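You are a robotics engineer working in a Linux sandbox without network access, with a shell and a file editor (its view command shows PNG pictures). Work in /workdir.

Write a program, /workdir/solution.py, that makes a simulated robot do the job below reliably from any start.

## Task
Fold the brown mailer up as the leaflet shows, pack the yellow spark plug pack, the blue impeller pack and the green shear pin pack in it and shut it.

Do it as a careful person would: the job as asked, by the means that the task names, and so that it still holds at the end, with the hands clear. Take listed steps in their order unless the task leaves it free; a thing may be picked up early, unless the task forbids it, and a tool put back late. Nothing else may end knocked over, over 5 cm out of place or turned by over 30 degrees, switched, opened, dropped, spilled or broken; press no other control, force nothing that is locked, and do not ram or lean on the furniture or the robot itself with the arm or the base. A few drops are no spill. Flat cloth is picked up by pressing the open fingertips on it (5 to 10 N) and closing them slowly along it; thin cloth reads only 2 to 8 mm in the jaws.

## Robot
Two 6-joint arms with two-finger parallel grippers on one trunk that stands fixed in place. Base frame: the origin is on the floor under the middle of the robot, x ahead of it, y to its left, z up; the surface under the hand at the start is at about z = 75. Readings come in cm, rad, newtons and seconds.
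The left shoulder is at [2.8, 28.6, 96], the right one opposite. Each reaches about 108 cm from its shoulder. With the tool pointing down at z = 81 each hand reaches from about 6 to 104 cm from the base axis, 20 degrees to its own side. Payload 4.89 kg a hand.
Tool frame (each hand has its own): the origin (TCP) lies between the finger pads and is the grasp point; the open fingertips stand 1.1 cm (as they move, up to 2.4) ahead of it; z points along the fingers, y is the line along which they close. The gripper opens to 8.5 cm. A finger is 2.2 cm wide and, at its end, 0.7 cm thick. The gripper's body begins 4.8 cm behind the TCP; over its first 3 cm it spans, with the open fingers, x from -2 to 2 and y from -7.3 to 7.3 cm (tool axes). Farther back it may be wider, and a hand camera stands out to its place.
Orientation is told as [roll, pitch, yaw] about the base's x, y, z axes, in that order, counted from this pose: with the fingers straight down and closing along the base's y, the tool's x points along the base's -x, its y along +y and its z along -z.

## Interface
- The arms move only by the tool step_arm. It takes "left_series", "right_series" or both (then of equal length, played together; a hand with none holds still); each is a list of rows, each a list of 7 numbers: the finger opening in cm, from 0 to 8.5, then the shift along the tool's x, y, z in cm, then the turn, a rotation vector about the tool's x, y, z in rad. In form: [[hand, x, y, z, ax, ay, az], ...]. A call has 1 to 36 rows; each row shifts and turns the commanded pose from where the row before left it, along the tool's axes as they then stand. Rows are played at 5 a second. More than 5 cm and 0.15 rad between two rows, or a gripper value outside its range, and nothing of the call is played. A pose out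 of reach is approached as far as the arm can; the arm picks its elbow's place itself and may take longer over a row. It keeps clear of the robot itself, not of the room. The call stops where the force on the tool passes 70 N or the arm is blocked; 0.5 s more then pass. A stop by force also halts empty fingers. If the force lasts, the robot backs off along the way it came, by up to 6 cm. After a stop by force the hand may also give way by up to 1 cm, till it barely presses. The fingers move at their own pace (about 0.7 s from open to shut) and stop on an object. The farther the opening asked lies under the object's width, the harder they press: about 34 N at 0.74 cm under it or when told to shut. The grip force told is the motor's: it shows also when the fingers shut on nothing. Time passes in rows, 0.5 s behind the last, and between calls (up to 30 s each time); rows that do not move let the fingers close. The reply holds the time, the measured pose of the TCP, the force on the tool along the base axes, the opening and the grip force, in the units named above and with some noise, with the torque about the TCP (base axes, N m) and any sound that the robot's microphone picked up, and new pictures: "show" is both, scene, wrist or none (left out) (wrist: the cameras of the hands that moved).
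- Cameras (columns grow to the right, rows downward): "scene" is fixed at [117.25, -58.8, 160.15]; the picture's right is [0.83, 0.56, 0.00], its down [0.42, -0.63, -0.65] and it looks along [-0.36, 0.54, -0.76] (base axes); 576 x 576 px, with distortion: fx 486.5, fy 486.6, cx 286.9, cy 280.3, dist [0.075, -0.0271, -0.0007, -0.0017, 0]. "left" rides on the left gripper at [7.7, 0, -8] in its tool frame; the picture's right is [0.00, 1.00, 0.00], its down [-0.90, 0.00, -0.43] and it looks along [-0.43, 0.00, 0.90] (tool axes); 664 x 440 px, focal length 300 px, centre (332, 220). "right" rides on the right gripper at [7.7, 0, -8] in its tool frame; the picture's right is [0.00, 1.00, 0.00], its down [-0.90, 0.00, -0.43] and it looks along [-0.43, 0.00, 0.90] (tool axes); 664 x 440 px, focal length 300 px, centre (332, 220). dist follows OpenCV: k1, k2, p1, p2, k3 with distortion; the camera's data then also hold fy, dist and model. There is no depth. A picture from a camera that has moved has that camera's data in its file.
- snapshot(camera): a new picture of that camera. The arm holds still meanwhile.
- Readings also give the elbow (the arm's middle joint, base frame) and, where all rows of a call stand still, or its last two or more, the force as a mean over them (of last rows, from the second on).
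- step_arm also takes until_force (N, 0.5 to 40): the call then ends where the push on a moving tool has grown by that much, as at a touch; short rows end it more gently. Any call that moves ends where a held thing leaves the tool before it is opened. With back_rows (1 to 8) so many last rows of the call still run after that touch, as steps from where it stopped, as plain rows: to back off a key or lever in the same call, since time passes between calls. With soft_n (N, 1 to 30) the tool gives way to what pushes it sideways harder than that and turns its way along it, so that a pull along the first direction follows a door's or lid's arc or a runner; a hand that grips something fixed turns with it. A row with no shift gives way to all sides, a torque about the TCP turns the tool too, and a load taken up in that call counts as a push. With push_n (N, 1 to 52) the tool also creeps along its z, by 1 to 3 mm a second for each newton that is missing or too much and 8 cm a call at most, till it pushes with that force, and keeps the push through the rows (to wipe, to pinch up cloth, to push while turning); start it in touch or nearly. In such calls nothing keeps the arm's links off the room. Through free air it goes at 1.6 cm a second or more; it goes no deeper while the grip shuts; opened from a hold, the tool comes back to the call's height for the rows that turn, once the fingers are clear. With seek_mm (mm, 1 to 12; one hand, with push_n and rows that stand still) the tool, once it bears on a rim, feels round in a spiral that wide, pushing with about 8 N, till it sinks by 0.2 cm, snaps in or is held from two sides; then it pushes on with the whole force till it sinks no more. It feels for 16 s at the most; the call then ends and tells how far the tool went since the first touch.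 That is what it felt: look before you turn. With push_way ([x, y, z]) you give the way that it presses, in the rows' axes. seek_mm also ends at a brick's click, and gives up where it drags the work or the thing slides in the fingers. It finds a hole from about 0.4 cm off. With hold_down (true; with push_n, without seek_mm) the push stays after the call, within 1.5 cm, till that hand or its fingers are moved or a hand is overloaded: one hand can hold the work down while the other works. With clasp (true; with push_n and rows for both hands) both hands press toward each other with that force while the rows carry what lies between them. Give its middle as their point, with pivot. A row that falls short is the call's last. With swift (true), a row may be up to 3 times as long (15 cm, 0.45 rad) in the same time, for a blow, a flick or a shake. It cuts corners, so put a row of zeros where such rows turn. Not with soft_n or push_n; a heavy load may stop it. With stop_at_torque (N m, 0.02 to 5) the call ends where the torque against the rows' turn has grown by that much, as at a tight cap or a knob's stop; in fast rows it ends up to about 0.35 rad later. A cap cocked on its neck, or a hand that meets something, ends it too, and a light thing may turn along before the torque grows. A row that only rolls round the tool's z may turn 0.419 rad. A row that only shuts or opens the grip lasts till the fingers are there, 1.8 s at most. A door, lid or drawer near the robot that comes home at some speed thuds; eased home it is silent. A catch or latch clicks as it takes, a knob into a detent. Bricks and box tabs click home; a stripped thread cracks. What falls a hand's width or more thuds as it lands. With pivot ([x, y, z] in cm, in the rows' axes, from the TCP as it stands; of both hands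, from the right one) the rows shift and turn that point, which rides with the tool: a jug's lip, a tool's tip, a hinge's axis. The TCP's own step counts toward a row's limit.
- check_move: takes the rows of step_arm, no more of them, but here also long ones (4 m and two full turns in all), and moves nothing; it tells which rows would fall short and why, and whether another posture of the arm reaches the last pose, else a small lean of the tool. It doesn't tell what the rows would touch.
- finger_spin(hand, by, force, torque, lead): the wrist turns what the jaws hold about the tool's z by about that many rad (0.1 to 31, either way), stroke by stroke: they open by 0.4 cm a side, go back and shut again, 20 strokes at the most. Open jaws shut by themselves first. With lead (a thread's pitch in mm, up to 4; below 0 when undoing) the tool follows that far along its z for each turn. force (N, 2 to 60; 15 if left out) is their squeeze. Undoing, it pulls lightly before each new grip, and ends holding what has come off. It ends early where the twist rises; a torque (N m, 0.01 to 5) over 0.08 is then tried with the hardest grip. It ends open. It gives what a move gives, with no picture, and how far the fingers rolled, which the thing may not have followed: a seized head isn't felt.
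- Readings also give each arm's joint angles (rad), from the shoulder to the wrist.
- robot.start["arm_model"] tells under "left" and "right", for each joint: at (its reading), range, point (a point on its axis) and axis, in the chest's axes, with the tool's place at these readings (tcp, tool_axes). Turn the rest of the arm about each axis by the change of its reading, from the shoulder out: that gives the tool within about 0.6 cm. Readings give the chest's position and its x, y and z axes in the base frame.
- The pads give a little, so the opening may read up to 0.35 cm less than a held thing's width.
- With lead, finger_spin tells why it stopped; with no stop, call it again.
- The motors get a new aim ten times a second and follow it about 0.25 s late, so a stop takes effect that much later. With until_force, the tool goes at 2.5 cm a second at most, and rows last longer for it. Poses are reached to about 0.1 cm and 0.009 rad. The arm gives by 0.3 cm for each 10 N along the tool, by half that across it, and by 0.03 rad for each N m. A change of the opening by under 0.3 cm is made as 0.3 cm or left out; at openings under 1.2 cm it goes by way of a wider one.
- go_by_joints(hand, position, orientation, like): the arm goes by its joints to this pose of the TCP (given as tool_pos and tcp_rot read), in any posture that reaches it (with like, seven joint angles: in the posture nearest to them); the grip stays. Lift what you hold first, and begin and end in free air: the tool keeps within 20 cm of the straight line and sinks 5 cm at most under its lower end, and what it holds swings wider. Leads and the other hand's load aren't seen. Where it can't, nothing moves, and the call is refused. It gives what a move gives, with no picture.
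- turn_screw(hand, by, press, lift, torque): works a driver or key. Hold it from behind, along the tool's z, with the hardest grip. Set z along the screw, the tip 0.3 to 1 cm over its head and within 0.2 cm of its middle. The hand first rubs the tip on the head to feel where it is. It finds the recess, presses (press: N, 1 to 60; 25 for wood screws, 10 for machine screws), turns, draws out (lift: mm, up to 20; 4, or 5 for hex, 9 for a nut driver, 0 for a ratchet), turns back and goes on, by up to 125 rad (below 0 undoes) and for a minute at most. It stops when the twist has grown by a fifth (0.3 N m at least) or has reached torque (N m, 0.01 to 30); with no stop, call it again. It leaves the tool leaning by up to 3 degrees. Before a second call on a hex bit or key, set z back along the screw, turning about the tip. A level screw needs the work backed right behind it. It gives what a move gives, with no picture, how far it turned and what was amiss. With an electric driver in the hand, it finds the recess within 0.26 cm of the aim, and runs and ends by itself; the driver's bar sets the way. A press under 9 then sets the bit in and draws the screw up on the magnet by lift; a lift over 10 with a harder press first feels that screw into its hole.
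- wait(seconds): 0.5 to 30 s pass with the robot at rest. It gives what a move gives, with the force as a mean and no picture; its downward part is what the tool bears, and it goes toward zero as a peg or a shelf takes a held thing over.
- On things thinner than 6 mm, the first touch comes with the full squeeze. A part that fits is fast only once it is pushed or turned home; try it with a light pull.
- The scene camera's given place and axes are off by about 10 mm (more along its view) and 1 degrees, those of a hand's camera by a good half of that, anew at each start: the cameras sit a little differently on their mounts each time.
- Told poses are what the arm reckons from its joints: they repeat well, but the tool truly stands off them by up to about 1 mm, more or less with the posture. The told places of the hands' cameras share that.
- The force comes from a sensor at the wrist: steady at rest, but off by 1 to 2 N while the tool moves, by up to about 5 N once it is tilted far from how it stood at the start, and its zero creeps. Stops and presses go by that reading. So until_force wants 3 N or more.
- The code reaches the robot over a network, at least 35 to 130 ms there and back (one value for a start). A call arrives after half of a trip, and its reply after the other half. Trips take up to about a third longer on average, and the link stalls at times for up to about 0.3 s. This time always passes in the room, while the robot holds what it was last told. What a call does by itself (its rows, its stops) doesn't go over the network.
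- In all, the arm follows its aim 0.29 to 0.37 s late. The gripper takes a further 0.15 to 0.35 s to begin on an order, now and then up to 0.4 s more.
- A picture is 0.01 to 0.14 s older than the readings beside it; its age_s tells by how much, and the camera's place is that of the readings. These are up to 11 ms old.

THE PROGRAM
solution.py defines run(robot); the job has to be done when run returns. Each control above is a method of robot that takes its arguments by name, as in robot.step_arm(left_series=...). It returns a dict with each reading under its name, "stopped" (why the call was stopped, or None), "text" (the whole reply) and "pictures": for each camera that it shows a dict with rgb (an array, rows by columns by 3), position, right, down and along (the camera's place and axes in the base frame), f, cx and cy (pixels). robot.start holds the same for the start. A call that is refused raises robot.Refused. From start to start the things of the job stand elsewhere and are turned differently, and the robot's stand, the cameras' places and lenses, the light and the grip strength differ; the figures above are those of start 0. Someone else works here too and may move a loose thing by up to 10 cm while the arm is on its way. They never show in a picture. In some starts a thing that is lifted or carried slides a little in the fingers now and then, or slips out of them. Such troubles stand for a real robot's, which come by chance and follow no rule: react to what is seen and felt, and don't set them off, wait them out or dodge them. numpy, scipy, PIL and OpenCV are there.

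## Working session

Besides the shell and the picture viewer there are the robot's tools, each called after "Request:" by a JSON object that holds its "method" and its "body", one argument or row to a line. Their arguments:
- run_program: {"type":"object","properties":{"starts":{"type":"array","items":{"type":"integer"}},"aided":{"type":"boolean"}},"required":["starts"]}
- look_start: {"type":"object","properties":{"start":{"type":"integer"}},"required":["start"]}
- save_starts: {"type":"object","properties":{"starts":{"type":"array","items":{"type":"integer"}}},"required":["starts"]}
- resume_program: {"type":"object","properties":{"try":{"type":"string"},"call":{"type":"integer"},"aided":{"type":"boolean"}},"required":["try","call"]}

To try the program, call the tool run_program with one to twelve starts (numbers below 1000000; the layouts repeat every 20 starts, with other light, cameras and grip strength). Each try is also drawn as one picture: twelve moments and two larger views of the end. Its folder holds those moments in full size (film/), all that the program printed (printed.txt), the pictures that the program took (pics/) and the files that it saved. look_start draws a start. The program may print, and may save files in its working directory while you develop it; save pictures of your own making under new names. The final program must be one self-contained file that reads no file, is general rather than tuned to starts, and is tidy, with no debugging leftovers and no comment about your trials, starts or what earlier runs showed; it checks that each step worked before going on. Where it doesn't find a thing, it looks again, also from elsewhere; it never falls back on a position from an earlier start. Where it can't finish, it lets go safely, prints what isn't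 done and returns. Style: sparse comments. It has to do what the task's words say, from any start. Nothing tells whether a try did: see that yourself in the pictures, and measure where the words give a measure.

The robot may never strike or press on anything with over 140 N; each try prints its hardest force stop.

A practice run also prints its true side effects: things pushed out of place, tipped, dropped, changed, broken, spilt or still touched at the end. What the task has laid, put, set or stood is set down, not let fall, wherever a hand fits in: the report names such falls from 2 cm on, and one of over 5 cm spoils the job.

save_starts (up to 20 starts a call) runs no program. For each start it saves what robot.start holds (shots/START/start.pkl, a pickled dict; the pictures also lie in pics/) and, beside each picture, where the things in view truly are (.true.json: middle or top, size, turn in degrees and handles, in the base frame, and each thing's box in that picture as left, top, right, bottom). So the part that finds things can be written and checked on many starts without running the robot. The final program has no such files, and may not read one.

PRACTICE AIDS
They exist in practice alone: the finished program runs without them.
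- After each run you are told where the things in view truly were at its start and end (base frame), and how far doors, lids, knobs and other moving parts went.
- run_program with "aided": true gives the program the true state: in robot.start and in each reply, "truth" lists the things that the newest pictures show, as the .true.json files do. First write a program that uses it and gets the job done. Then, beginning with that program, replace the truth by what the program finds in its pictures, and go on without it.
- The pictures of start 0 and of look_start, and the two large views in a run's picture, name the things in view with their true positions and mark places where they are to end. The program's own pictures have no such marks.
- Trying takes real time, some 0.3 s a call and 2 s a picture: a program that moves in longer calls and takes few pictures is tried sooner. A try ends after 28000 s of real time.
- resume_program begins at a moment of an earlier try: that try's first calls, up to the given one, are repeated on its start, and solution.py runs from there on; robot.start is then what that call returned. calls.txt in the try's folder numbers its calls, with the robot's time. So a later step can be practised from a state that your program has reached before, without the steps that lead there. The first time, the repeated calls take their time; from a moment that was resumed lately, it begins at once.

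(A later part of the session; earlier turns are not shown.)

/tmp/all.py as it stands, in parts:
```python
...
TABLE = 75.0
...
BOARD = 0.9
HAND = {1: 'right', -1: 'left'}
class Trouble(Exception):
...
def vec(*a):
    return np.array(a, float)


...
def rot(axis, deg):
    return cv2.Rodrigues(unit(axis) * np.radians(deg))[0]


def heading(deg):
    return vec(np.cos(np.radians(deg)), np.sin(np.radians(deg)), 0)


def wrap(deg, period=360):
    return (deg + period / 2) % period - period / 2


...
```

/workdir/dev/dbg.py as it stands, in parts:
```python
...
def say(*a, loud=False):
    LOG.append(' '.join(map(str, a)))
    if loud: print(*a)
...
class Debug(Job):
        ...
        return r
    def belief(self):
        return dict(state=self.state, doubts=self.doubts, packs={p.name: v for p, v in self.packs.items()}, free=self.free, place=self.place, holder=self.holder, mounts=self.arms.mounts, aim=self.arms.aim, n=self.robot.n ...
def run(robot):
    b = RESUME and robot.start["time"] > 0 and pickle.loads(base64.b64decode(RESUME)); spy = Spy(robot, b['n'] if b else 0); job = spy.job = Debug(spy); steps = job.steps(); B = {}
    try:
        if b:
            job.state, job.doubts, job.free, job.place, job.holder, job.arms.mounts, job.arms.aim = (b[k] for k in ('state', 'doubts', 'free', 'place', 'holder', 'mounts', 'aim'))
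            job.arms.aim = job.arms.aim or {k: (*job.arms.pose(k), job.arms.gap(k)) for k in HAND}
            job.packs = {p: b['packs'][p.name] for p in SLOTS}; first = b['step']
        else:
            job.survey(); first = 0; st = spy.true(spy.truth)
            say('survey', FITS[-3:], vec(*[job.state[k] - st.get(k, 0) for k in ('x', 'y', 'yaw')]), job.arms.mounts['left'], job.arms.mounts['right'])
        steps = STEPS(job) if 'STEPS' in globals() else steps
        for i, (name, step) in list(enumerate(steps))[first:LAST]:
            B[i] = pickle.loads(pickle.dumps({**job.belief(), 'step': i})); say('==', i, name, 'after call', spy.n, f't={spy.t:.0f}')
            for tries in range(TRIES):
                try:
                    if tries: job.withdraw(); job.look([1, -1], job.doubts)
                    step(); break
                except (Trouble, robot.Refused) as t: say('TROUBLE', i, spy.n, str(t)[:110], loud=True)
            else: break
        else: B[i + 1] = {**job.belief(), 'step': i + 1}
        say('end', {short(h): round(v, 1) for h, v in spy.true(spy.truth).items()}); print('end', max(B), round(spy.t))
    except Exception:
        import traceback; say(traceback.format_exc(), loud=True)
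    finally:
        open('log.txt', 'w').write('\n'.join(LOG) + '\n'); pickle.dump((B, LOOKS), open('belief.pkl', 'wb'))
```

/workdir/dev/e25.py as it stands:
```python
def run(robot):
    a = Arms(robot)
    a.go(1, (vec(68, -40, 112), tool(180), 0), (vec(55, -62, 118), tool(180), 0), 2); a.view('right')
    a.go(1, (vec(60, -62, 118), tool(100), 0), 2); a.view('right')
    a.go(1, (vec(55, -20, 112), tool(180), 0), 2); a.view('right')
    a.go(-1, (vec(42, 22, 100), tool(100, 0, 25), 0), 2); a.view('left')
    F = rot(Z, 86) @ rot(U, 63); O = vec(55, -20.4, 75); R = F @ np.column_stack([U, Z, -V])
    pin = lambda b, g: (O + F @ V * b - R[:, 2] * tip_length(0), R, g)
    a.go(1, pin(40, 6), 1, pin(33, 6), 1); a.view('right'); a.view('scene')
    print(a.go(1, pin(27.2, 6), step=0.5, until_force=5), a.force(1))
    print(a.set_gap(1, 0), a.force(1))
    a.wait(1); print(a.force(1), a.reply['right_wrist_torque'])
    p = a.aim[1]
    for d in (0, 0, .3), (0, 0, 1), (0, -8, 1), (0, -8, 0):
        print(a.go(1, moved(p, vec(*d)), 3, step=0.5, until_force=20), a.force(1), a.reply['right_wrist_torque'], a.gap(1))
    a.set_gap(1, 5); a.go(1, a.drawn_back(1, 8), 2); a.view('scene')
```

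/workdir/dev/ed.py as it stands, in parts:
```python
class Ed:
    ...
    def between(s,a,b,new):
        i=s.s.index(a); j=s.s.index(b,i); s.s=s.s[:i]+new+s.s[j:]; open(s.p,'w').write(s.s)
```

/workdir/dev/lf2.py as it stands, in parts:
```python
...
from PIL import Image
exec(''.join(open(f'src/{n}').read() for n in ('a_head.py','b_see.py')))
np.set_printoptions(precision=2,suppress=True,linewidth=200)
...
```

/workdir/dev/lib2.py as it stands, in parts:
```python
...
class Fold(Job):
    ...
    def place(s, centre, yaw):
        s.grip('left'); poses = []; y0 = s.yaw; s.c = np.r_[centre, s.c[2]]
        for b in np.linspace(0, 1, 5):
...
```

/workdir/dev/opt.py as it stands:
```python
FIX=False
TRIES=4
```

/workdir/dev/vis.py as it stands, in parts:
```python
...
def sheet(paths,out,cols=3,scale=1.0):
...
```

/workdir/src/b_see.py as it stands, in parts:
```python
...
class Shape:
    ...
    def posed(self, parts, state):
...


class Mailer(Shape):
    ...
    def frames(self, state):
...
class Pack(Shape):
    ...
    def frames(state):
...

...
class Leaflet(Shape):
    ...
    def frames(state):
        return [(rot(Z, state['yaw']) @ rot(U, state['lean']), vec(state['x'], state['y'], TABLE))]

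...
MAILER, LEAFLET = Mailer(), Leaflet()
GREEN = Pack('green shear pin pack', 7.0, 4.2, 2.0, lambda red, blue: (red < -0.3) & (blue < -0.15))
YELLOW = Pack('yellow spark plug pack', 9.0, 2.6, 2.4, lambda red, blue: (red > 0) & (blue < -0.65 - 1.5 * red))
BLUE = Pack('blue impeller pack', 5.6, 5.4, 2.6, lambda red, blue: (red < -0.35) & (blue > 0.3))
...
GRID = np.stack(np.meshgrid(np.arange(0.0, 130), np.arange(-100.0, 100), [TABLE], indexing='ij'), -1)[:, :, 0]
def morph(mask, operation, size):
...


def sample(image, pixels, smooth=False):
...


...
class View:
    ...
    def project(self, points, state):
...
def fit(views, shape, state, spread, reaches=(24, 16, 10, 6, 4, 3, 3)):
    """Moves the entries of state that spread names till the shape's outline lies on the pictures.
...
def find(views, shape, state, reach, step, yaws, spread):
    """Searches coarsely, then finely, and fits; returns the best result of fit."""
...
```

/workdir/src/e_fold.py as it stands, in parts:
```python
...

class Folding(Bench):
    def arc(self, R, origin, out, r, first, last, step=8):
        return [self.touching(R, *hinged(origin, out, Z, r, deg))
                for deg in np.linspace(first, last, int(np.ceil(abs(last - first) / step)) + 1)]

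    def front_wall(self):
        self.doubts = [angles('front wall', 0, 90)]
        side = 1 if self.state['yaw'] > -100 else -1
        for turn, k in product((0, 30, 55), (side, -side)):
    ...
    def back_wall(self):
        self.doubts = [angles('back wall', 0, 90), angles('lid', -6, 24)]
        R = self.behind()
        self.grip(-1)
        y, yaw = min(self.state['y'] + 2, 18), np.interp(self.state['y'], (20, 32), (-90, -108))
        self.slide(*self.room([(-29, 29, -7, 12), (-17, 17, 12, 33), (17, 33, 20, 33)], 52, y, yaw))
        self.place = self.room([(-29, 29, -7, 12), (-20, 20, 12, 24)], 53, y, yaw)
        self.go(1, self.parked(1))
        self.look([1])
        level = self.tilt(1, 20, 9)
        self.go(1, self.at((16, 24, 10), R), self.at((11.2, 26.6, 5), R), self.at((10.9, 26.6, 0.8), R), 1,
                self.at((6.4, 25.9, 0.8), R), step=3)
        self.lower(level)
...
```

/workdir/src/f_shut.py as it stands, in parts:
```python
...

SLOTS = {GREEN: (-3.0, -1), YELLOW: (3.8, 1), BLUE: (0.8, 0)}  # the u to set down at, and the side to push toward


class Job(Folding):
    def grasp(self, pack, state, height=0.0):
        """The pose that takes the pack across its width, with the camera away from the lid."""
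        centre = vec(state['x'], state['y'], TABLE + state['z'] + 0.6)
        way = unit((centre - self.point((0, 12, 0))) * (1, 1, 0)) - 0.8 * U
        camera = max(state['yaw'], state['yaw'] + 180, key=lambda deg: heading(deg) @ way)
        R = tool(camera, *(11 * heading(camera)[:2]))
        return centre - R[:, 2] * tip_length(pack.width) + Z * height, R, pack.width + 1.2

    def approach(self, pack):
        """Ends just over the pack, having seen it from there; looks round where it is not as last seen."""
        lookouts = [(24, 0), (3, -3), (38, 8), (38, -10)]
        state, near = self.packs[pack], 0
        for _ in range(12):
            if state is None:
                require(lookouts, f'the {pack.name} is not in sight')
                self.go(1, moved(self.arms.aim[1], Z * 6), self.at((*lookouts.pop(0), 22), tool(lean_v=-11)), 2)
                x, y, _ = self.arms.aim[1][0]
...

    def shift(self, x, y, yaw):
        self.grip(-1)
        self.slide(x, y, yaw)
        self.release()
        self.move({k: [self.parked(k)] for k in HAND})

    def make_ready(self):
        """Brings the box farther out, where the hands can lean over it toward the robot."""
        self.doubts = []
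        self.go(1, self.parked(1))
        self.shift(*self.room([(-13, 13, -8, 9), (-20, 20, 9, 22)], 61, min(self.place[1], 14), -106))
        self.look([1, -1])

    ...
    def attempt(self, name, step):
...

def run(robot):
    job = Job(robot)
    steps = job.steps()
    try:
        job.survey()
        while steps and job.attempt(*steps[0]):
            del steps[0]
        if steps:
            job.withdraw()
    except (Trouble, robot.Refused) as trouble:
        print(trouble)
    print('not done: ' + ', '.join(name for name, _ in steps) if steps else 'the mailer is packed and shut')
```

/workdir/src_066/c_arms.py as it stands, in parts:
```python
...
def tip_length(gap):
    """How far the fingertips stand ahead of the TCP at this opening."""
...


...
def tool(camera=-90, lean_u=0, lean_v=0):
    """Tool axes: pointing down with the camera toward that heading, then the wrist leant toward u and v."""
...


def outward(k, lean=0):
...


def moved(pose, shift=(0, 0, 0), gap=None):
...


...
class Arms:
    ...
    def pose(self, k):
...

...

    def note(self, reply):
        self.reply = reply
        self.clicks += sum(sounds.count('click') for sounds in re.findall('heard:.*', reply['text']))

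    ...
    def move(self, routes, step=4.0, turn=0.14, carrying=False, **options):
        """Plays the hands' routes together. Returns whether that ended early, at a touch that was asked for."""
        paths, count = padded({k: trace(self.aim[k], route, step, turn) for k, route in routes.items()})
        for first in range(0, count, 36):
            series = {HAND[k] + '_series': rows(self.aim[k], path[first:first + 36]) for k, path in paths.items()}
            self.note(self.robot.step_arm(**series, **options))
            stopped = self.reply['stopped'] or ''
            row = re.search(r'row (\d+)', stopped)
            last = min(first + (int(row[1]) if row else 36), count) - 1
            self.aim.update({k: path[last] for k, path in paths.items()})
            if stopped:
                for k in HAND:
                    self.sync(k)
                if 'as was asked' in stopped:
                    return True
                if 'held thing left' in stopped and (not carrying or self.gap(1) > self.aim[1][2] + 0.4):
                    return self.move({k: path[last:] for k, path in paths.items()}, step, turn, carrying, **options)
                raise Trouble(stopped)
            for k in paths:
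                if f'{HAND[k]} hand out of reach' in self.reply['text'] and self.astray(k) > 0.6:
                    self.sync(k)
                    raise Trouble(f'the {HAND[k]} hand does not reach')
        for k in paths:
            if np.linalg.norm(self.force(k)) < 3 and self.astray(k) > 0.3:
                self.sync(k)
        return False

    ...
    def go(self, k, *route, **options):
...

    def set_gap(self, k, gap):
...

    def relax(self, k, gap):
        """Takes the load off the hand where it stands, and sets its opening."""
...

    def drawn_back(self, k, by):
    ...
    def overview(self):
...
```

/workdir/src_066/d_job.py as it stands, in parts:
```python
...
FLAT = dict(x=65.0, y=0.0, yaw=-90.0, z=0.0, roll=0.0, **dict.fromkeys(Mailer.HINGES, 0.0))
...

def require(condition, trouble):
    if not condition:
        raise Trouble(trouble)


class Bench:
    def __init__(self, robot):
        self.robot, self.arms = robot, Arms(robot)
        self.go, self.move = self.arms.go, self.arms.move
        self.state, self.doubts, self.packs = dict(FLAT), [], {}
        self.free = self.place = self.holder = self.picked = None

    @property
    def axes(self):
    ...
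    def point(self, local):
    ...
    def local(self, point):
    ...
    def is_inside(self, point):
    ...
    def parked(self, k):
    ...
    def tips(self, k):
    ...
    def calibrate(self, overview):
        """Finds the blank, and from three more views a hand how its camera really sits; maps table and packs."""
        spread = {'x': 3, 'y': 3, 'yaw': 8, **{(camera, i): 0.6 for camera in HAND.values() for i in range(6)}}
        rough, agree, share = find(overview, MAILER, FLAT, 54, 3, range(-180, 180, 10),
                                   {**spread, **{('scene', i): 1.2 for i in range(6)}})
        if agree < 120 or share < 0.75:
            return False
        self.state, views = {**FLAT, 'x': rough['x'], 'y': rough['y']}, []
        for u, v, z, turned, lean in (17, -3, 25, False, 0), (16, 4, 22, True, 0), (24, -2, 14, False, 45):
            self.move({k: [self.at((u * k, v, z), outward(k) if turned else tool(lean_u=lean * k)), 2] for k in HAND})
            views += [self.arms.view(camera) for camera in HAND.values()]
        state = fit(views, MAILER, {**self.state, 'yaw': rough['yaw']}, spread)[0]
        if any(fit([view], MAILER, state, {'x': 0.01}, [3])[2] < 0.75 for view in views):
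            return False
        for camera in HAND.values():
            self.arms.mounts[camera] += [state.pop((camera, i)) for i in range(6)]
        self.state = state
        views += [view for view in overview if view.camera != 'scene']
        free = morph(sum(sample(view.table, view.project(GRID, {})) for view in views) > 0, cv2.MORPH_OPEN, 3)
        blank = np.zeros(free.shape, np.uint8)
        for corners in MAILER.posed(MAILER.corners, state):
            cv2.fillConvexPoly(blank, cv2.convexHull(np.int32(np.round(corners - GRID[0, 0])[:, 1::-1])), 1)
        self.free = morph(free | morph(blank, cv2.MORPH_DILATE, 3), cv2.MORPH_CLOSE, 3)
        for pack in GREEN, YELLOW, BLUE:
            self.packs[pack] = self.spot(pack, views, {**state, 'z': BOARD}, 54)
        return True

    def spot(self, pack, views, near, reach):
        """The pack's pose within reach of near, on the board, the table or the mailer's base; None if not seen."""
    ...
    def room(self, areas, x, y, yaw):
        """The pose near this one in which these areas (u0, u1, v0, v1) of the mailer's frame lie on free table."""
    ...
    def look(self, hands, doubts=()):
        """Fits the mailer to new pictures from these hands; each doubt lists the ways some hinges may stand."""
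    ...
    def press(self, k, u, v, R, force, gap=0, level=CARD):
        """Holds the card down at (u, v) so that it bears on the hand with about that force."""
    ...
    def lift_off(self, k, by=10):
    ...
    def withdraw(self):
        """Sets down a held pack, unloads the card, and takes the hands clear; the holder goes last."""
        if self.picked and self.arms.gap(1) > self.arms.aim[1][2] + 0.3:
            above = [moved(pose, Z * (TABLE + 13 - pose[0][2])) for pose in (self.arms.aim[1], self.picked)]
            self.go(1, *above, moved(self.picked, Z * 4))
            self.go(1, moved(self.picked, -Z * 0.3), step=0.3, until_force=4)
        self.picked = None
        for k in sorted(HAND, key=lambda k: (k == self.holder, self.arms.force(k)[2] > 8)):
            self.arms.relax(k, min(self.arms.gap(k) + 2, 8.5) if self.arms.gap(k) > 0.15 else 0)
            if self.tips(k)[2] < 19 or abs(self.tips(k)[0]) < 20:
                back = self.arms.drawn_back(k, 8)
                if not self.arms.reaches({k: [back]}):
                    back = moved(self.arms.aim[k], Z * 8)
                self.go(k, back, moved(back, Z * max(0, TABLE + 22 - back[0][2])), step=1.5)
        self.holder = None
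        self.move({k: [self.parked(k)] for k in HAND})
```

```bash
cd /workdir; cat mk.sh; python3 - <<'E'
import sys; sys.path.insert(0,'dev')
from ed import Ed
e=Ed('c_arms.py')
e('''                if 'held thing left' in stopped and (not carrying or self.gap(1) > self.aim[1][2] + 0.4):
''','''                if 'held thing left' in stopped and (not carrying or all(map(self.holds, paths))):
''')
e('''    def note(self, reply):
''','''    def holds(self, k):
        """Whether a pack keeps the fingers wider than they were told."""
        return self.gap(k) > self.aim[k][2] + 0.35

    def note(self, reply):
''')
e=Ed('d_job.py')
e('''        self.state, self.doubts, self.packs = dict(FLAT), [], {}
        self.free = self.place = self.holder = self.picked = None
''','''        self.state, self.doubts, self.packs, self.packer = dict(FLAT), [], {}, 1
        self.free = self.place = self.holder = self.picked = self.home = None
''')
e('''        self.state, views = {**FLAT, 'x': rough['x'], 'y': rough['y']}, []
''','''        self.state, views = {**FLAT, 'x': min(rough['x'], 72), 'y': rough['y']}, []
''')
e('''fit(views, MAILER, {**self.state, 'yaw': rough['yaw']}, spread)[0]''','''fit(views, MAILER, {name: rough[name] for name in FLAT}, spread)[0]''')
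e('''        free = morph(sum(sample(view.table, view.project(GRID, {})) for view in views) > 0, cv2.MORPH_OPEN, 3)
        blank''','''        free = bare_table(views)
        blank''')
e('''            self.packs[pack] = self.spot(pack, views, {**state, 'z': BOARD}, 54)
        return True
''','''            self.packs[pack] = self.spot(pack, views, {**state, 'z': BOARD}, 54) or self.packs.get(pack)
        self.packer = -1 if sum(seen['y'] - state['y'] for seen in self.packs.values() if seen) > 0 else 1
        return True
''')
e('''def require(condition, trouble):''','''def bare_table(views):
    return morph(sum(sample(view.table, view.project(GRID, {})) for view in views) > 0, cv2.MORPH_OPEN, 3)


def require(condition, trouble):''')
e('''        if self.picked and self.arms.gap(1) > self.arms.aim[1][2] + 0.3:
            above = [moved(pose, Z * (TABLE + 13 - pose[0][2])) for pose in (self.arms.aim[1], self.picked)]
            self.go(1, *above, moved(self.picked, Z * 4))
            self.go(1, moved(self.picked, -Z * 0.3), step=0.3, until_force=4)
''','''        if self.picked and self.arms.holds(k := self.packer):
            above = [moved(pose, Z * (TABLE + 13 - pose[0][2])) for pose in (self.arms.aim[k], self.picked)]
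            self.go(k, *above, moved(self.picked, Z * 4))
            self.go(k, moved(self.picked, -Z * 0.3), step=0.3, until_force=4)
''')
open('src/d_job.py','a').write('''

# ---------------------------------------------------------------- making room

def pinching(leaflet, up, gap):
    """The pose astride the leaflet's top edge, with the fingertips that far up the sheet."""
    (turn, origin), = LEAFLET.frames(leaflet)
    R = turn @ np.column_stack([U, Z, -V])
    return origin + turn @ V * up - R[:, 2] * tip_length(0), R, gap


class Clearing(Bench):
    HIGH = TABLE + 37

    def prepare(self):
        """Where the blank lies far off or faces away, sets the leaflet aside and brings the blank round."""
        for _ in range(6):
            self.survey()
            if self.state['x'] < 72 and abs(wrap(self.state['yaw'] + 90)) < 60:
                return
            self.move({k: [self.raised(k), self.above(62, self.state['y'] + 12 - 30 * k), 2] for k in HAND})
            if self.home or not self.set_leaflet_aside():
                self.bring_round()
        raise Trouble('the flat mailer does not come round')

    def raised(self, k):
        return moved(self.arms.aim[k], Z * max(0, self.HIGH - self.arms.aim[k][0][2]))

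    def above(self, x, y, camera=180):
        return vec(x, y, self.HIGH), tool(camera), 0

    def search_leaflet(self):
        """Its rough pose, from all cameras and, if need be, from several places."""
        spread = {'x': 3, 'y': 3, 'yaw': 8, **{('scene', i): 1.2 for i in range(6)}}
        for x, y in (70, -25), (60, -55), (45, -25), (70, -50):
            state, agree, share = find(self.arms.overview(), LEAFLET, {'x': 65, 'y': -20}, 54, 3, range(0, 360, 15),
                                       spread)
            if agree > 70 and share > 0.7:
                return {name: state[name] for name in ('x', 'y', 'yaw')}
            self.go(1, self.raised(1), self.above(x, y), 2)
        raise Trouble('the leaflet is not in sight')

    def find_leaflet(self, near):
        """Its exact pose, from over its foot."""
        for _ in range(3):
            self.go(1, self.raised(1), self.above(near['x'], near['y'], near['yaw'] + 90), 2)
            state, agree, share = fit([self.arms.view('right')], LEAFLET, near, {'x': 3, 'y': 3, 'yaw': 8})
            if agree > 40 and share > 0.75:
                return state
            near = self.search_leaflet()
        raise Trouble('the leaflet does not look as expected')

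    def set_leaflet_aside(self):
        """Stands it on free table to the right if it is nearer than the blank; returns whether it was."""
        rough = self.search_leaflet()
        if rough['x'] > self.state['x']:
            return False
        for x in 55, 72:
            self.go(1, self.above(x, -60), 2)
            self.free |= bare_table([self.arms.view('right')])
        self.home = self.find_leaflet(rough)
        aside = self.room([(-22, 22, -2, 19)], 76, self.state['y'] - 48, 180)
        self.carry_leaflet(self.home, dict(zip(('x', 'y', 'yaw'), aside)))
        return True

    def carry_leaflet(self, state, goal):
        """Takes the leaflet by its top edge and carries it just over the table, till it is seen at the goal."""
        for _ in range(5):
            try:
                self.go(1, pinching(state, 40, 6), 1, pinching(state, 32, 6), 1)
                require(not self.go(1, pinching(state, 27.2, 6), step=0.5, until_force=5), 'a finger met the leaflet')
                require(0.12 < self.arms.set_gap(1, 0) < 0.7, 'the leaflet is not in the fingers')
                way = [{name: value + share * wrap(goal[name] - value) for name, value in state.items()}
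                       for share in np.linspace(0, 1, 9)]
                self.go(1, *[moved(pinching(pose, 27.2, 0), Z * 1.2) for pose in way], 2, step=1.5, carrying=True)
                self.go(1, pinching(goal, 27.2, 0), step=0.3, until_force=4, carrying=True)
            except Trouble as trouble:
                print(trouble)
            self.arms.relax(1, 5)
            self.go(1, self.arms.drawn_back(1, 8), step=2)
            state = self.find_leaflet(goal)
            if np.hypot(state['x'] - goal['x'], state['y'] - goal['y']) < 2 and abs(wrap(state['yaw'] - goal['yaw'])) < 6:
                self.aside = state
                return self.go(1, self.above(62, -40))
        raise Trouble('the leaflet does not get to its place')

    def bring_round(self):
        """Presses on the blank's middle, draws it near, and spins it till its front wall faces the robot."""
        spin = wrap(-90 - self.state['yaw'])
        x, y, _ = self.room([(-26, 26, -9, 9), (-20, 20, -20, 20), (-9, 9, -26, 26)], 58, self.state['y'] - 2, -90)
        self.go(1, self.above(*self.point(V * 5)[:2], 180 - spin / 2))
        self.press(1, 0, 5, tool(180 - spin / 2 - self.state['yaw']), (0, 0, 15), 8.5)
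        p, R, gap = self.arms.aim[1]
        self.go(1, *[(vec(x, y, p[2]), rot(Z, deg) @ R, gap) for deg in (0, spin / 2, spin)], 2, step=1.5, turn=0.08)
        self.lift_off(1)
        self.go(1, self.raised(1), self.above(x, y - 20))

    def put_leaflet_back(self):
        """Where the box has come too near its place, the leaflet stands a little farther back."""
        back, home = heading(self.home['yaw'] + 90), vec(self.home['x'], self.home['y'], TABLE)
        short = 2.5 + max((self.point((u, v, 0)) - home) @ back for u in (-10.5, 10.5) for v in (-6.3, 6.3))
        require(short < 4.5, 'the box stands where the leaflet was')
        x, y, _ = home + back * np.clip(short, 0, 3)
        self.move({k: [self.raised(k), self.above(62, self.state['y'] + 6 - 36 * k)] for k in HAND})
        self.carry_leaflet(self.find_leaflet(self.aside), {**self.home, 'x': x, 'y': y})
        self.home = None
''')
e('self.picked = self.home = None','self.picked = self.home = self.aside = None')
e=Ed('b_see.py')
e("rot(U, state['lean'])","rot(U, 63)")
e=Ed('e_fold.py')
e('class Folding(Bench):','class Folding(Clearing):')
e("y, yaw = min(self.state['y'] + 2, 18),","y, yaw = np.clip(self.state['y'] + 2, -12, 18),")
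e=Ed('f_shut.py')
e.between('SLOTS = {','class Job',"""SLOTS = {GREEN: (-3.0, -1), YELLOW: (3.8, 1), BLUE: (0.8, 0)}  # the u to set down at and the side to push toward


""")
e.between('    def approach(self, pack):','    def shift(self, x, y, yaw):','''    def approach(self, k, pack):
        """Ends just over the pack, having seen it from there; looks round where it is not as last seen."""
        lookouts = [(24 * k, 0), (3 * k, -3), (38 * k, 8), (38 * k, -10), (28 * k, 20)]
        state, near = self.packs[pack], 0
        for _ in range(13):
            if state is None:
                require(lookouts, f'the {pack.name} is not in sight')
                self.go(k, moved(self.arms.aim[k], Z * 6), self.at((*lookouts.pop(0), 22), tool(lean_v=-11)), 2)
                x, y, _ = self.arms.aim[k][0]
                state, near = self.spot(pack, [self.arms.view(HAND[k])], {'x': x, 'y': y, 'z': 0}, 36), 0
                continue
            u, v, _ = self.local(vec(state['x'], state['y'], TABLE))
            if 10 < u * k < 18.5 and abs(v) < 12:
                self.go(k, moved(self.arms.aim[k], Z * 8), self.parked(k))
                self.shift(*self.point(U * (u - 21 * k))[:2], self.state['yaw'])
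                near = False
            over = self.grasp(pack, state, 5 if near else 12)
            self.go(k, moved(self.arms.aim[k], Z * max(0, over[0][2] - self.arms.aim[k][0][2])), over, 2)
            view = self.arms.view(HAND[k])
            seen = self.packs[pack] = self.spot(pack, [view], state, 13)
            stays = False
            if seen:
                turned = wrap(seen['yaw'] - state['yaw'], 90 if pack.length - pack.width < 0.5 else 180)
                seen['yaw'] = state['yaw'] + turned
                stays = max(abs(seen['x'] - state['x']), abs(seen['y'] - state['y']), abs(turned) / 8) < 1.5
            way = self.way_to_room(k, pack, view) if stays else None
            if way is not None:
                self.drag(k, pack, way)
            elif stays and near:
                return
            state, near = seen, stays and way is None
        raise Trouble(f'the {pack.name} does not lie still')

    def way_to_room(self, k, pack, view):
        """How the pack has to shift so that no wall or other pack is where a finger has to go; None if not at all."""
        state = self.packs[pack]
        middle, turn = vec(state['x'], state['y'], TABLE), rot(Z, state['yaw'])
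        if self.is_inside(middle):
            way = vec(SLOTS[pack][0] * k, 0.35, 0) - self.local(middle)
            return None if np.all(abs(way) < (0.45, 1.5, 1)) else self.axes @ way
        for other in list(SLOTS)[list(SLOTS).index(pack) + 1:]:
            seen = self.spot(other, [view], state, 10)
            for along, across, _ in (other.posed(other.samples, seen)[0] - middle) @ turn if seen else []:
                if abs(along) < 1.8 and abs(across) < pack.width / 2 + 2:
                    return -1.8 * np.sign(across) * turn[:, 1]
        return None

    def drag(self, k, pack, way):
        """Draws the pack along by the fingertips on its top; the other hand holds the box down if it lies in there."""
        state, R = self.packs[pack], self.arms.aim[k][1]
        middle = vec(state['x'], state['y'], TABLE + state['z'] + pack.height)
        top = middle - R[:, 2] * tip_length(0), R, 0
        if self.is_inside(middle):
            self.press(-k, -9.2 * k, 0, outward(-k, 45), (0, 0, 12), level=6.6)
        self.go(k, moved(top, Z * 6), 2, moved(top, Z * 3), 1)
        self.go(k, moved(top, -Z * 0.7), step=0.25, until_force=4)
        self.go(k, *[moved(self.arms.aim[k], by) for by in (-Z * 0.25, way - Z * 0.25, way + Z * 2)], step=0.5)
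        if self.is_inside(middle):
            self.go(-k, moved(self.arms.aim[-k], Z * 3), self.parked(-k))
        state.update(x=state['x'] + way[0], y=state['y'] + way[1])

    def is_packed(self, pack):
        state = self.packs[pack]
        return state and np.all(abs(self.local(pack.posed(pack.corners, state)[0]) - 0.3 * V) < (9, 5.5, 4))

    def pack(self, pack):
        self.doubts, k = [], self.packer
        u, side = k * vec(*SLOTS[pack])
        if self.holder:
            self.shift(*self.room([(k - 14, k + 14, -8, 9), (-20, 20, 9, 22)], 53, min(self.place[1], 21), -90))
        self.approach(k, pack)
        self.pick(k, pack)
        self.set_down(k, pack, u)
        if side:
            start, end, R = u - (pack.width / 2 + 2) * side, (6.8 - pack.width) * side, tool(lean_v=-11)
            self.go(k, self.at((start, 0.35, 4.2), R), 3, self.at((start, 0.35, 1), R), 1,
                    self.at((end, 0.35, 1), R), 2, self.at((end - side * 0.6, 0.35, 1), R), step=1.5)
        self.go(k, moved(self.arms.aim[k], Z * 6), self.at((0, -1, 14), tool(lean_v=-11), 6))
        self.packs[pack] = self.spot(pack, self.look([k]), self.state, 12)
        self.go(k, self.at((24 * k, -3, 14), tool(lean_v=-11), 6))
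        require(self.is_packed(pack), f'the {pack.name} does not lie in the mailer')

    def pick(self, k, pack):
        state, squeeze = self.packs[pack], pack.width - 0.8
        self.go(k, self.grasp(pack, state, 3.5))
        if self.go(k, self.grasp(pack, state), step=0.5, until_force=8):
            require(self.tips(k)[2] < state['z'] + pack.height - 0.55, 'a finger landed on something')
            self.go(k, moved(self.arms.aim[k], Z * 0.15))
        self.picked, self.packs[pack] = moved(self.arms.aim[k], gap=squeeze), None
        require(-0.45 < self.arms.set_gap(k, squeeze) - pack.width < 0.9, f'the {pack.name} is not in the fingers')

    def set_down(self, k, pack, u):
        """Lifts the held pack, sees how it sits in the fingers, and lowers it till it bears on the base."""
        def at(u, v, z):
            return self.at((u, v, z), tool(lean_v=-11), pack.width, self.picked[2])

        halt, detour = (20 * k, -2, 5.5), []
        if self.is_inside(self.picked[0]):
            detour = [moved(self.picked, Z * 8), at(18.5 * k, 0, 9)]
        elif self.local(self.picked[0])[1] > 10:
            detour = [at(25 * k, 0, 5.5)]
        self.go(k, moved(self.picked, Z * 2), moved(self.picked, Z * 4), *detour, at(*halt), 1, carrying=True)
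        require(self.arms.holds(k), f'the {pack.name} slipped out')
        x, y, z = self.point(halt - Z * 0.6)
        held = {'x': x, 'y': y, 'z': z - TABLE, 'yaw': self.state['yaw'] + 90}
        spread = {'x': 1, 'y': 1, 'z': 0.5, 'yaw': 1}
        seen, agree, _ = find(self.look([k, -k])[:1], pack, held, 3, 1, [held['yaw']], spread)
        v = 0.35 - (self.axes[:2, 1] @ (seen['x'] - x, seen['y'] - y) if agree > 15 else 0)
        self.go(k, at(18.5 * k, v, 9), at(u + k, v, 9), at(u, v, 8.5), 1, *[at(u, v, z) for z in (7, 5.5, 4.2, 3.2)],
                carrying=True)
        self.go(k, at(u, v, 0.5), step=0.3, until_force=4, carrying=True)
        require(self.tips(k)[2] < 2.6, f'the {pack.name} does not go down')
        self.picked = None
        self.arms.set_gap(k, pack.width + 0.7)
        self.go(k, moved(self.arms.aim[k], Z * 3), 1, step=1.5)

''')
e('''        """Brings the box farther out, where the hands can lean over it toward the robot."""
        self.doubts = []
        self.go(1, self.parked(1))
        self.shift(*self.room([(-13, 13, -8, 9), (-20, 20, 9, 22)], 61, min(self.place[1], 14), -106))
''','''        """Brings the box farther out, where the hands can lean over it toward the robot, and off the leaflet's place."""
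        self.doubts, x = [], max(61, self.home['x'] + 13.5) if self.home else 61
        self.go(self.packer, self.parked(self.packer))
        self.shift(*self.room([(-13, 13, -8, 9), (-20, 20, 9, 22)], x, np.clip(self.place[1], -8, 14), -106))
''')
e.between('def run(robot):',"    print('not done","""def run(robot):
    job = Job(robot)
    steps = job.steps()
    try:
        job.prepare()
        while steps and job.attempt(*steps[0]):
            del steps[0]
        if steps:
            job.withdraw()
        elif job.home:
            job.put_leaflet_back()
    except (Trouble, robot.Refused) as trouble:
        print(trouble)
    undone = [name for name, _ in steps] + ['putting the leaflet back'] * bool(job.home)
""")
e("""    print('not done: ' + ', '.join(name for name, _ in steps) if steps else 'the mailer is packed and shut')""","""    print('not done: ' + ', '.join(undone) if undone else 'the mailer is packed and shut')""")
d=open('dev/dbg.py').read()
d=d.replace("holder=self.holder, mounts","holder=self.holder, home=self.home, aside=self.aside, packer=self.packer, mounts")
d=d.replace("first = b['step']","first = b['step']; job.home, job.aside, job.packer = b.get('home'), b.get('aside'), b.get('packer', 1)")
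d=d.replace("job.survey(); first = 0","job.prepare(); first = 0")
d=d.replace("        steps = STEPS(job)","        steps += [('leaflet back', job.put_leaflet_back)] * bool(job.home)\n        steps = STEPS(job)")
d=d.replace("    def belief(self):","""    def find_leaflet(self, near):
        del FITS[:]; r = super().find_leaflet(near); t = self.robot.truth.get('mailer leaflet')
        say('   leaflet', self.robot.n, FITS, {k: round(float(v), 1) for k, v in r.items()}, t and (t['centre'], t['yaw'], t['tilt'])); return r
    def search_leaflet(self):
        del FITS[:]; r = super().search_leaflet(); say('   leaflet rough', self.robot.n, FITS, {k: round(float(v), 1) for k, v in r.items()}); return r
    def survey(self):
        del FITS[:]; super().survey(); say('   survey', self.robot.n, FITS[:12], {k: round(float(self.state[k]), 1) for k in ('x', 'y', 'yaw')}, self.packer)
        cv2.imwrite(f'free{self.robot.n}.png', np.uint8(self.free) * 255)
    def belief(self):""")
open('dev/dbg.py','w').write(d)
E
printf 'FIX=False\nTRIES=2\nLAST=1\n' > dev/opt.py; ./mk.sh dev/dbg.py dev/opt.py; python3 -c "import solution"; awk 'length>120{print FILENAME": "FNR}' src/*.py
```

```text
#!/bin/sh
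# mk.sh [dev pieces...] : builds solution.py
cd /workdir && cat src/*.py "$@" > solution.py && python3 -m py_compile solution.py && rm -rf __pycache__
src/f_shut.py: 140Traceback (most recent call last):
  File "<string>", line 1, in <module>
    import solution
  File "/workdir/solution.py", line 729, in <module>
    class Folding(Clearing):
                  ^^^^^^^^
NameError: name 'Clearing' is not defined. Did you mean: 'heading'?
```

Request:
{"method": "run_program", "body": {
  "starts": [0],
  "aided": true
}}

```text
start 0: the program crashed; ended at 0 s after 0 calls; force stops 0; side effects: none; picture: runs/069_start0/film.png
truly, at the start (base frame, cm): brown mailer middle [89.5, -18.2, 75.1], turned 90.0 degrees; yellow spark plug pack middle [76.0, 14.5, 77.1], turned 88.0 degrees; brown mailer inside top [89.1, -18.2, 75.3], turned 90.0 degrees; blue impeller pack middle [83.0, 14.3, 77.2], turned 88.0 degrees; green shear pin pack middle [91.0, 14.0, 76.9], turned 88.0 degrees; brown mailer left lid wing middle [71.0, -29.7, 75.1], turned to 0.0 degrees (shut 90.0, open 0.0); brown mailer lid middle [71.1, -18.2, 75.1], turned to -0.0 degrees (shut 90.0, open 0.0); brown mailer tuck flap middle [62.3, -18.2, 75.1], turned to -0.0 degrees (shut 90.0, open 0.0); mailer leaflet middle [45.4, -19.7, 88.3], turned 86.0 degrees; brown mailer left back ear middle [80.3, -30.9, 75.1], turned to 0.0 degrees (shut 90.0, open 0.0); brown mailer back wall middle [80.2, -18.2, 75.1], turned to -0.0 degrees (shut 90.0, open 0.0); brown mailer right lid wing middle [71.0, -6.6, 75.1], turned to 0.0 degrees (shut 90.0, open 0.0); brown mailer left outer wall middle [89.5, -31.7, 75.1], turned to 0.0 degrees (shut 90.0, open 0.0); brown mailer left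 wall top middle [89.5, -35.2, 75.1], turned to 0.0 degrees (shut 90.0, open 0.0); brown mailer right back ear middle [80.4, -5.5, 75.1], turned to 0.0 degrees (shut 90.0, open 0.0); brown mailer left inner wall middle [89.5, -38.6, 75.1], turned to 0.0 degrees (shut 90.0, open 0.0)
truly, at the end (base frame, cm): brown mailer middle [89.5, -18.2, 75.1], turned 90.0 degrees; yellow spark plug pack middle [76.0, 14.5, 77.1], turned 88.0 degrees; brown mailer inside top [89.1, -18.2, 75.3], turned 90.0 degrees; blue impeller pack middle [83.0, 14.3, 77.2], turned 88.0 degrees; green shear pin pack middle [91.0, 14.0, 76.9], turned 88.0 degrees; brown mailer left lid wing middle [71.0, -29.7, 75.1], turned to 0.0 degrees (shut 90.0, open 0.0); brown mailer lid middle [71.1, -18.2, 75.1], turned to -0.0 degrees (shut 90.0, open 0.0); brown mailer tuck flap middle [62.3, -18.2, 75.1], turned to -0.0 degrees (shut 90.0, open 0.0); mailer leaflet middle [45.4, -19.7, 88.3], turned 86.0 degrees; brown mailer left back ear middle [80.3, -30.9, 75.1], turned to 0.0 degrees (shut 90.0, open 0.0); brown mailer back wall middle [80.2, -18.2, 75.1], turned to -0.0 degrees (shut 90.0, open 0.0); brown mailer right lid wing middle [71.0, -6.6, 75.1], turned to 0.0 degrees (shut 90.0, open 0.0); brown mailer left outer wall middle [89.5, -31.7, 75.1], turned to 0.0 degrees (shut 90.0, open 0.0); brown mailer left wall top middle [89.5, -35.2, 75.1], turned to 0.0 degrees (shut 90.0, open 0.0); brown mailer right back ear middle [80.4, -5.5, 75.1], turned to 0.0 degrees (shut 90.0, open 0.0); brown mailer left inner wall middle [89.5, -38.6, 75.1], turned to 0.0 degrees (shut 90.0, open 0.0)
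truly, parts that move: brown mailer left lid wing turns from 90 (shut) to 0 (open) degrees: 0 at the start, 0 to 0 on the way, 0 at the end; brown mailer lid turns from 90 (shut) to 0 (open) degrees: -0 at the start, -0 to -0 on the way, -0 at the end; brown mailer tuck flap turns from 90 (shut) to 0 (open) degrees: -0 at the start, -0 to -0 on the way, -0 at the end; brown mailer left back ear turns from 90 (shut) to 0 (open) degrees: 0 at the start, 0 to 0 on the way, 0 at the end; brown mailer back wall turns from 90 (shut) to 0 (open) degrees: -0 at the start, -0 to -0 on the way, -0 at the end; brown mailer right lid wing turns from 90 (shut) to 0 (open) degrees: 0 at the start, 0 to 0 on the way, 0 at the end; brown mailer left outer wall turns from 90 (shut) to 0 (open) degrees: 0 at the start, 0 to 0 on the way, 0 at the end; brown mailer left wall top turns from 90 (shut) to 0 (open) degrees: 0 at the start, 0 to 0 on the way, 0 at the end
Traceback (most recent call last):
  File "solution.py", line 729, in <module>
    class Folding(Clearing):
                  ^^^^^^^^
NameError: name 'Clearing' is not defined. Did you mean: 'heading'?
```

```bash
cd /workdir; cat > src/d_room.py <<'E'


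# ---------------------------------------------------------------- making room

def pinching(leaflet, up, gap):
    """The pose astride the leaflet's top edge, with the fingertips that far up the sheet."""
    (turn, origin), = LEAFLET.frames(leaflet)
    R = turn @ np.column_stack([U, Z, -V])
    return origin + turn @ V * up - R[:, 2] * tip_length(0), R, gap


class Clearing(Bench):
    HIGH = TABLE + 37

    def prepare(self):
        """Where the blank lies far off or faces away, sets the leaflet aside and brings the blank round."""
        for _ in range(6):
            self.survey()
            if self.state['x'] < 72 and abs(wrap(self.state['yaw'] + 90)) < 60:
                return
            self.move({k: [self.raised(k), self.above(62, self.state['y'] + 12 - 30 * k), 2] for k in HAND})
            if self.home or not self.set_leaflet_aside():
                self.bring_round()
        raise Trouble('the flat mailer does not come round')

    def raised(self, k):
        return moved(self.arms.aim[k], Z * max(0, self.HIGH - self.arms.aim[k][0][2]))

    def above(self, x, y, camera=180):
        return vec(x, y, self.HIGH), tool(camera), 0

    def search_leaflet(self):
        """Its rough pose, from all cameras and, if need be, from several places."""
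        spread = {'x': 3, 'y': 3, 'yaw': 8, **{('scene', i): 1.2 for i in range(6)}}
        for x, y in (70, -25), (60, -55), (45, -25), (70, -50):
            views = self.arms.overview()
            state, agree, share = find(views, LEAFLET, {'x': 65, 'y': -20}, 54, 3, range(0, 360, 15), spread)
            if agree > 70 and share > 0.7:
                return {name: state[name] for name in ('x', 'y', 'yaw')}
            self.go(1, self.raised(1), self.above(x, y), 2)
        raise Trouble('the leaflet is not in sight')

    def find_leaflet(self, near):
        """Its exact pose, from over its foot."""
        for _ in range(3):
            self.go(1, self.raised(1), self.above(near['x'], near['y'], near['yaw'] + 90), 2)
            state, agree, share = fit([self.arms.view('right')], LEAFLET, near, {'x': 3, 'y': 3, 'yaw': 8})
            if agree > 40 and share > 0.75:
                return state
            near = self.search_leaflet()
        raise Trouble('the leaflet does not look as expected')

    def set_leaflet_aside(self):
        """Stands it on free table to the right if it is nearer than the blank; returns whether it was."""
        rough = self.search_leaflet()
        if rough['x'] > self.state['x']:
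            return False
        for x in 55, 72:
            self.go(1, self.above(x, -60), 2)
            self.free |= bare_table([self.arms.view('right')])
        self.home = self.find_leaflet(rough)
        x, y, yaw = self.room([(-22, 22, -2, 19)], 76, self.state['y'] - 48, 180)
        self.aside = self.carry_leaflet(self.home, {'x': x, 'y': y, 'yaw': yaw})
        return True

    def carry_leaflet(self, state, goal):
        """Takes the leaflet by its top edge and carries it just over the table, till it is seen at the goal."""
        for _ in range(5):
            way = [{name: value + share * wrap(goal[name] - value) for name, value in state.items()}
                   for share in np.linspace(0, 1, 9)]
            try:
                self.go(1, pinching(state, 40, 6), 1, pinching(state, 32, 6), 1)
                require(not self.go(1, pinching(state, 27.2, 6), step=0.5, until_force=5), 'a finger met the leaflet')
                require(0.12 < self.arms.set_gap(1, 0) < 0.7, 'the leaflet is not in the fingers')
                self.go(1, *[moved(pinching(pose, 27.2, 0), Z * 1.2) for pose in way], 2, step=1.5, carrying=True)
                self.go(1, pinching(goal, 27.2, 0), step=0.3, until_force=4, carrying=True)
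            except Trouble as trouble:
                print(trouble)
            self.arms.relax(1, 5)
            self.go(1, self.arms.drawn_back(1, 8), step=2)
            state = self.find_leaflet(goal)
            if all(abs(wrap(state[name] - goal[name])) < limit for name, limit in (('x', 1.5), ('y', 1.5), ('yaw', 6))):
                self.go(1, self.above(62, -40))
                return state
        raise Trouble('the leaflet does not get to its place')

    def bring_round(self):
        """Presses on the blank's middle, draws it near, and spins it till its front wall faces the robot."""
        spin = wrap(-90 - self.state['yaw'])
        x, y, _ = self.room([(-26, 26, -9, 9), (-20, 20, -20, 20), (-9, 9, -26, 26)], 58, self.state['y'] - 2, -90)
        self.go(1, self.above(*self.point(V * 5)[:2], 180 - spin / 2))
        self.press(1, 0, 5, tool(180 - spin / 2 - self.state['yaw']), (0, 0, 15), 8.5)
        p, R, gap = self.arms.aim[1]
        self.go(1, *[(vec(x, y, p[2]), rot(Z, deg) @ R, gap) for deg in (0, spin / 2, spin)], 2, step=1.5, turn=0.08)
        self.lift_off(1)
        self.go(1, self.raised(1), self.above(x, y - 20))

    def put_leaflet_back(self):
        """Where the box has come too near its place, the leaflet stands a little farther back."""
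        back, home = heading(self.home['yaw'] + 90), vec(self.home['x'], self.home['y'], TABLE)
        short = 2.5 + max((self.point((u, v, 0)) - home) @ back for u in (-10.5, 10.5) for v in (-6.3, 6.3))
        require(short < 4.5, 'the box stands where the leaflet was')
        x, y, _ = home + back * np.clip(short, 0, 3)
        self.move({k: [self.raised(k), self.above(62, self.state['y'] + 6 - 36 * k)] for k in HAND})
        self.carry_leaflet(self.find_leaflet(self.aside), {**self.home, 'x': x, 'y': y})
        self.home = None
E
python3 - <<'E'
import sys; sys.path.insert(0,'dev')
from ed import Ed
e=Ed('f_shut.py')
e('''"""Brings the box farther out, where the hands can lean over it toward the robot, and off the leaflet's place."""''','''"""Brings the box farther out, where the hands can lean toward the robot, and off the leaflet's place."""''')
E
./mk.sh dev/dbg.py dev/opt.py; python3 -c "import solution"; awk 'length>120{print FILENAME": "FNR}' src/*.py; cat dev/mock.py | head -60
```

```text
"""Offline stand-in: kinematics with joint limits, painted pictures of the belief."""
import sys, pickle, json, traceback, inspect
src=''.join(open(f'src/{n}').read() for n in sorted(__import__('os').listdir('src')))
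exec(compile(src,'all.py','exec')); open('/tmp/all.py','w').write(src)
np.set_printoptions(precision=2, suppress=True, linewidth=200)
exec('def true_pose'+open('dev/vt.py').read().split('def true_pose')[1].split('def mounts')[0])
M=MAILER; exec(open('dev/patch.py').read())
def flat(x,y,yaw): return dict(x=x,y=y,yaw=yaw,z=0,roll=0,**{h:0.0 for h in M.HINGES})
class Kin:
    def __init__(s,m):
        i=[0,1,3,4,5,6]; s.at=np.array(m['at'])[i]; s.rng=np.array(m['range'])[i]; s.P=np.array(m['point'])[i]+(0,0,96); s.A=np.array(m['axis'])[i]
        s.p=np.array(m['tcp'])+(0,0,96); s.R=np.array(m['tool_axes']).T; s.q=s.at.copy(); s.rng[2,1]=2.78
    def fk(s,q):
        R=np.eye(3); t=np.zeros(3); P=[];A=[]
        for p,a,d in zip(s.P,s.A,q-s.at):
            P.append(R@p+t); A.append(R@a); T=cv2.Rodrigues(unit(a)*d)[0]; t=t+R@(p-T@p); R=R@T
        return R@s.p+t,R@s.R,np.array(P),np.array(A)
    def ik(s,p,R):
        for _ in range(12):
            a,B,P,A=s.fk(s.q); e=np.r_[(p-a)/30,Rotation.from_matrix(R@B.T).as_rotvec()]
            if abs(e).max()<1e-4: break
            J=np.vstack([np.cross(A,a-P).T/30,A.T]); s.q=np.clip(s.q+np.clip(np.linalg.solve(J.T@J+1e-4*np.eye(6),J.T@e),-.3,.3),s.rng[:,0],s.rng[:,1])
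        return np.linalg.norm(e[:3])*30,np.min(np.minimum(s.q-s.rng[:,0],s.rng[:,1]-s.q)),np.linalg.svd(J if _ else np.eye(6))[1][-1]
def where():
    return '>'.join(f.function+':'+str(f.lineno) for f in inspect.stack(0)[::-1] if f.filename=='all.py' and f.function not in('run','attempt','go','move'))
class Mock:
    class Refused(Exception): pass
    def __init__(s,n,verbose=False):
        s.start,th=start(n); s.true=true_pose(th); s.kin={h:Kin(s.start['arm_model'][h]) for h in HAND.values()}; s.t=0; s.verbose=verbose
        s.pose={h:[np.array(s.start[h+'_tool_pos']),Rotation.from_euler('xyz',s.start[h+'_tcp_rot']).as_matrix()@np.diag([-1.,1,-1]),8.5] for h in s.kin}
        s.packs={p:dict(x=t['centre'][0],y=t['centre'][1],z=BOARD,yaw=t['yaw']) for p in SLOTS for t in th if t['name']==p.name}
        b=[t for t in th if 'board' in t['name'] or 'tray' in t['name']]; s.board=Pack('b',15,26,.9,None); s.bs=dict(x=b[0]['centre'][0],y=b[0]['centre'][1],z=0,yaw=b[0]['yaw']) if b else dict(x=84,y=14,z=0,yaw=90)
        s.edge=dict(zip(range(20),(35,73,77,69,73,73,87,87,85,79,69,65,78,77,69,61,72,70,82,77)))[n]; s.over=(-99,''); s.low={}; s.prised=False; s.held=None; s.log=[]; s.calls=0; s.shots=0; s.warned=set()
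    def reply(s,text=''):
        r={'stopped':None,'text':text,'time':s.t}; w=where()
        for h,(p,R,g) in s.pose.items():
            tip=p+R[:,2]*tip_length(g); F=np.zeros(3)
            if 'press' in w and tip[2]-1.1*abs(R[2,0])<75.35: F[2]=30*(75.35-tip[2]+1.1*abs(R[2,0]))
            if 'prise' in w: F=s.job.axes@V*-24*max(0,s.job.local(tip)[1]+13.52)*(abs(s.job.local(tip)[1]+13)<2); s.prised=True
            if g<0.1 and any(k in w for k in('clasp','wings','tuck_flap','square_back')): g=0.32
            if g<0.1 and ('lock' in w and 'square' not in w): g=0.93
            if g<0.1 and s.job.holder and HAND[s.job.holder]==h: g=0.32
            if h=='right':
                if s.held and g>s.held.width:
                    s.packs[s.held].update(z=CARD); s.held=None
                for pk,st in s.packs.items():
                    if not s.held and 1<g<pk.width and np.linalg.norm(tip-vec(st['x'],st['y'],TABLE+st['z']+.6))<1: s.held=pk
                if s.held:
                    g=s.held.width-0.1; s.packs[s.held]=dict(x=tip[0],y=tip[1],z=tip[2]-TABLE-.6,yaw=np.degrees(np.arctan2(R[1,0],R[0,0])))
            r.update({h+'_tool_pos':p,h+'_tcp_rot':Rotation.from_matrix(R@np.diag([-1.,1,-1])).as_euler('xyz'),h+'_contact_force':F,h+'_finger_gap':g})
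        if 'lock' in w: r['text']+='heard: click'
        return r
    def step_arm(s,**k):
        s.calls+=1; s.last='0.3' if 'lock' in where() and len(list(k.values())[0])<8 and s.job.arms.gap(1)+s.job.arms.gap(-1)>0.9 else ''
        n=0; w=where(); paths={}
        for h in s.kin:
            rs=k.get(h+'_series')
            if rs is None: continue
            json.dumps(rs); n=len(rs); assert 1<=n<=36; paths[h]=[]
            for r in rs:
```

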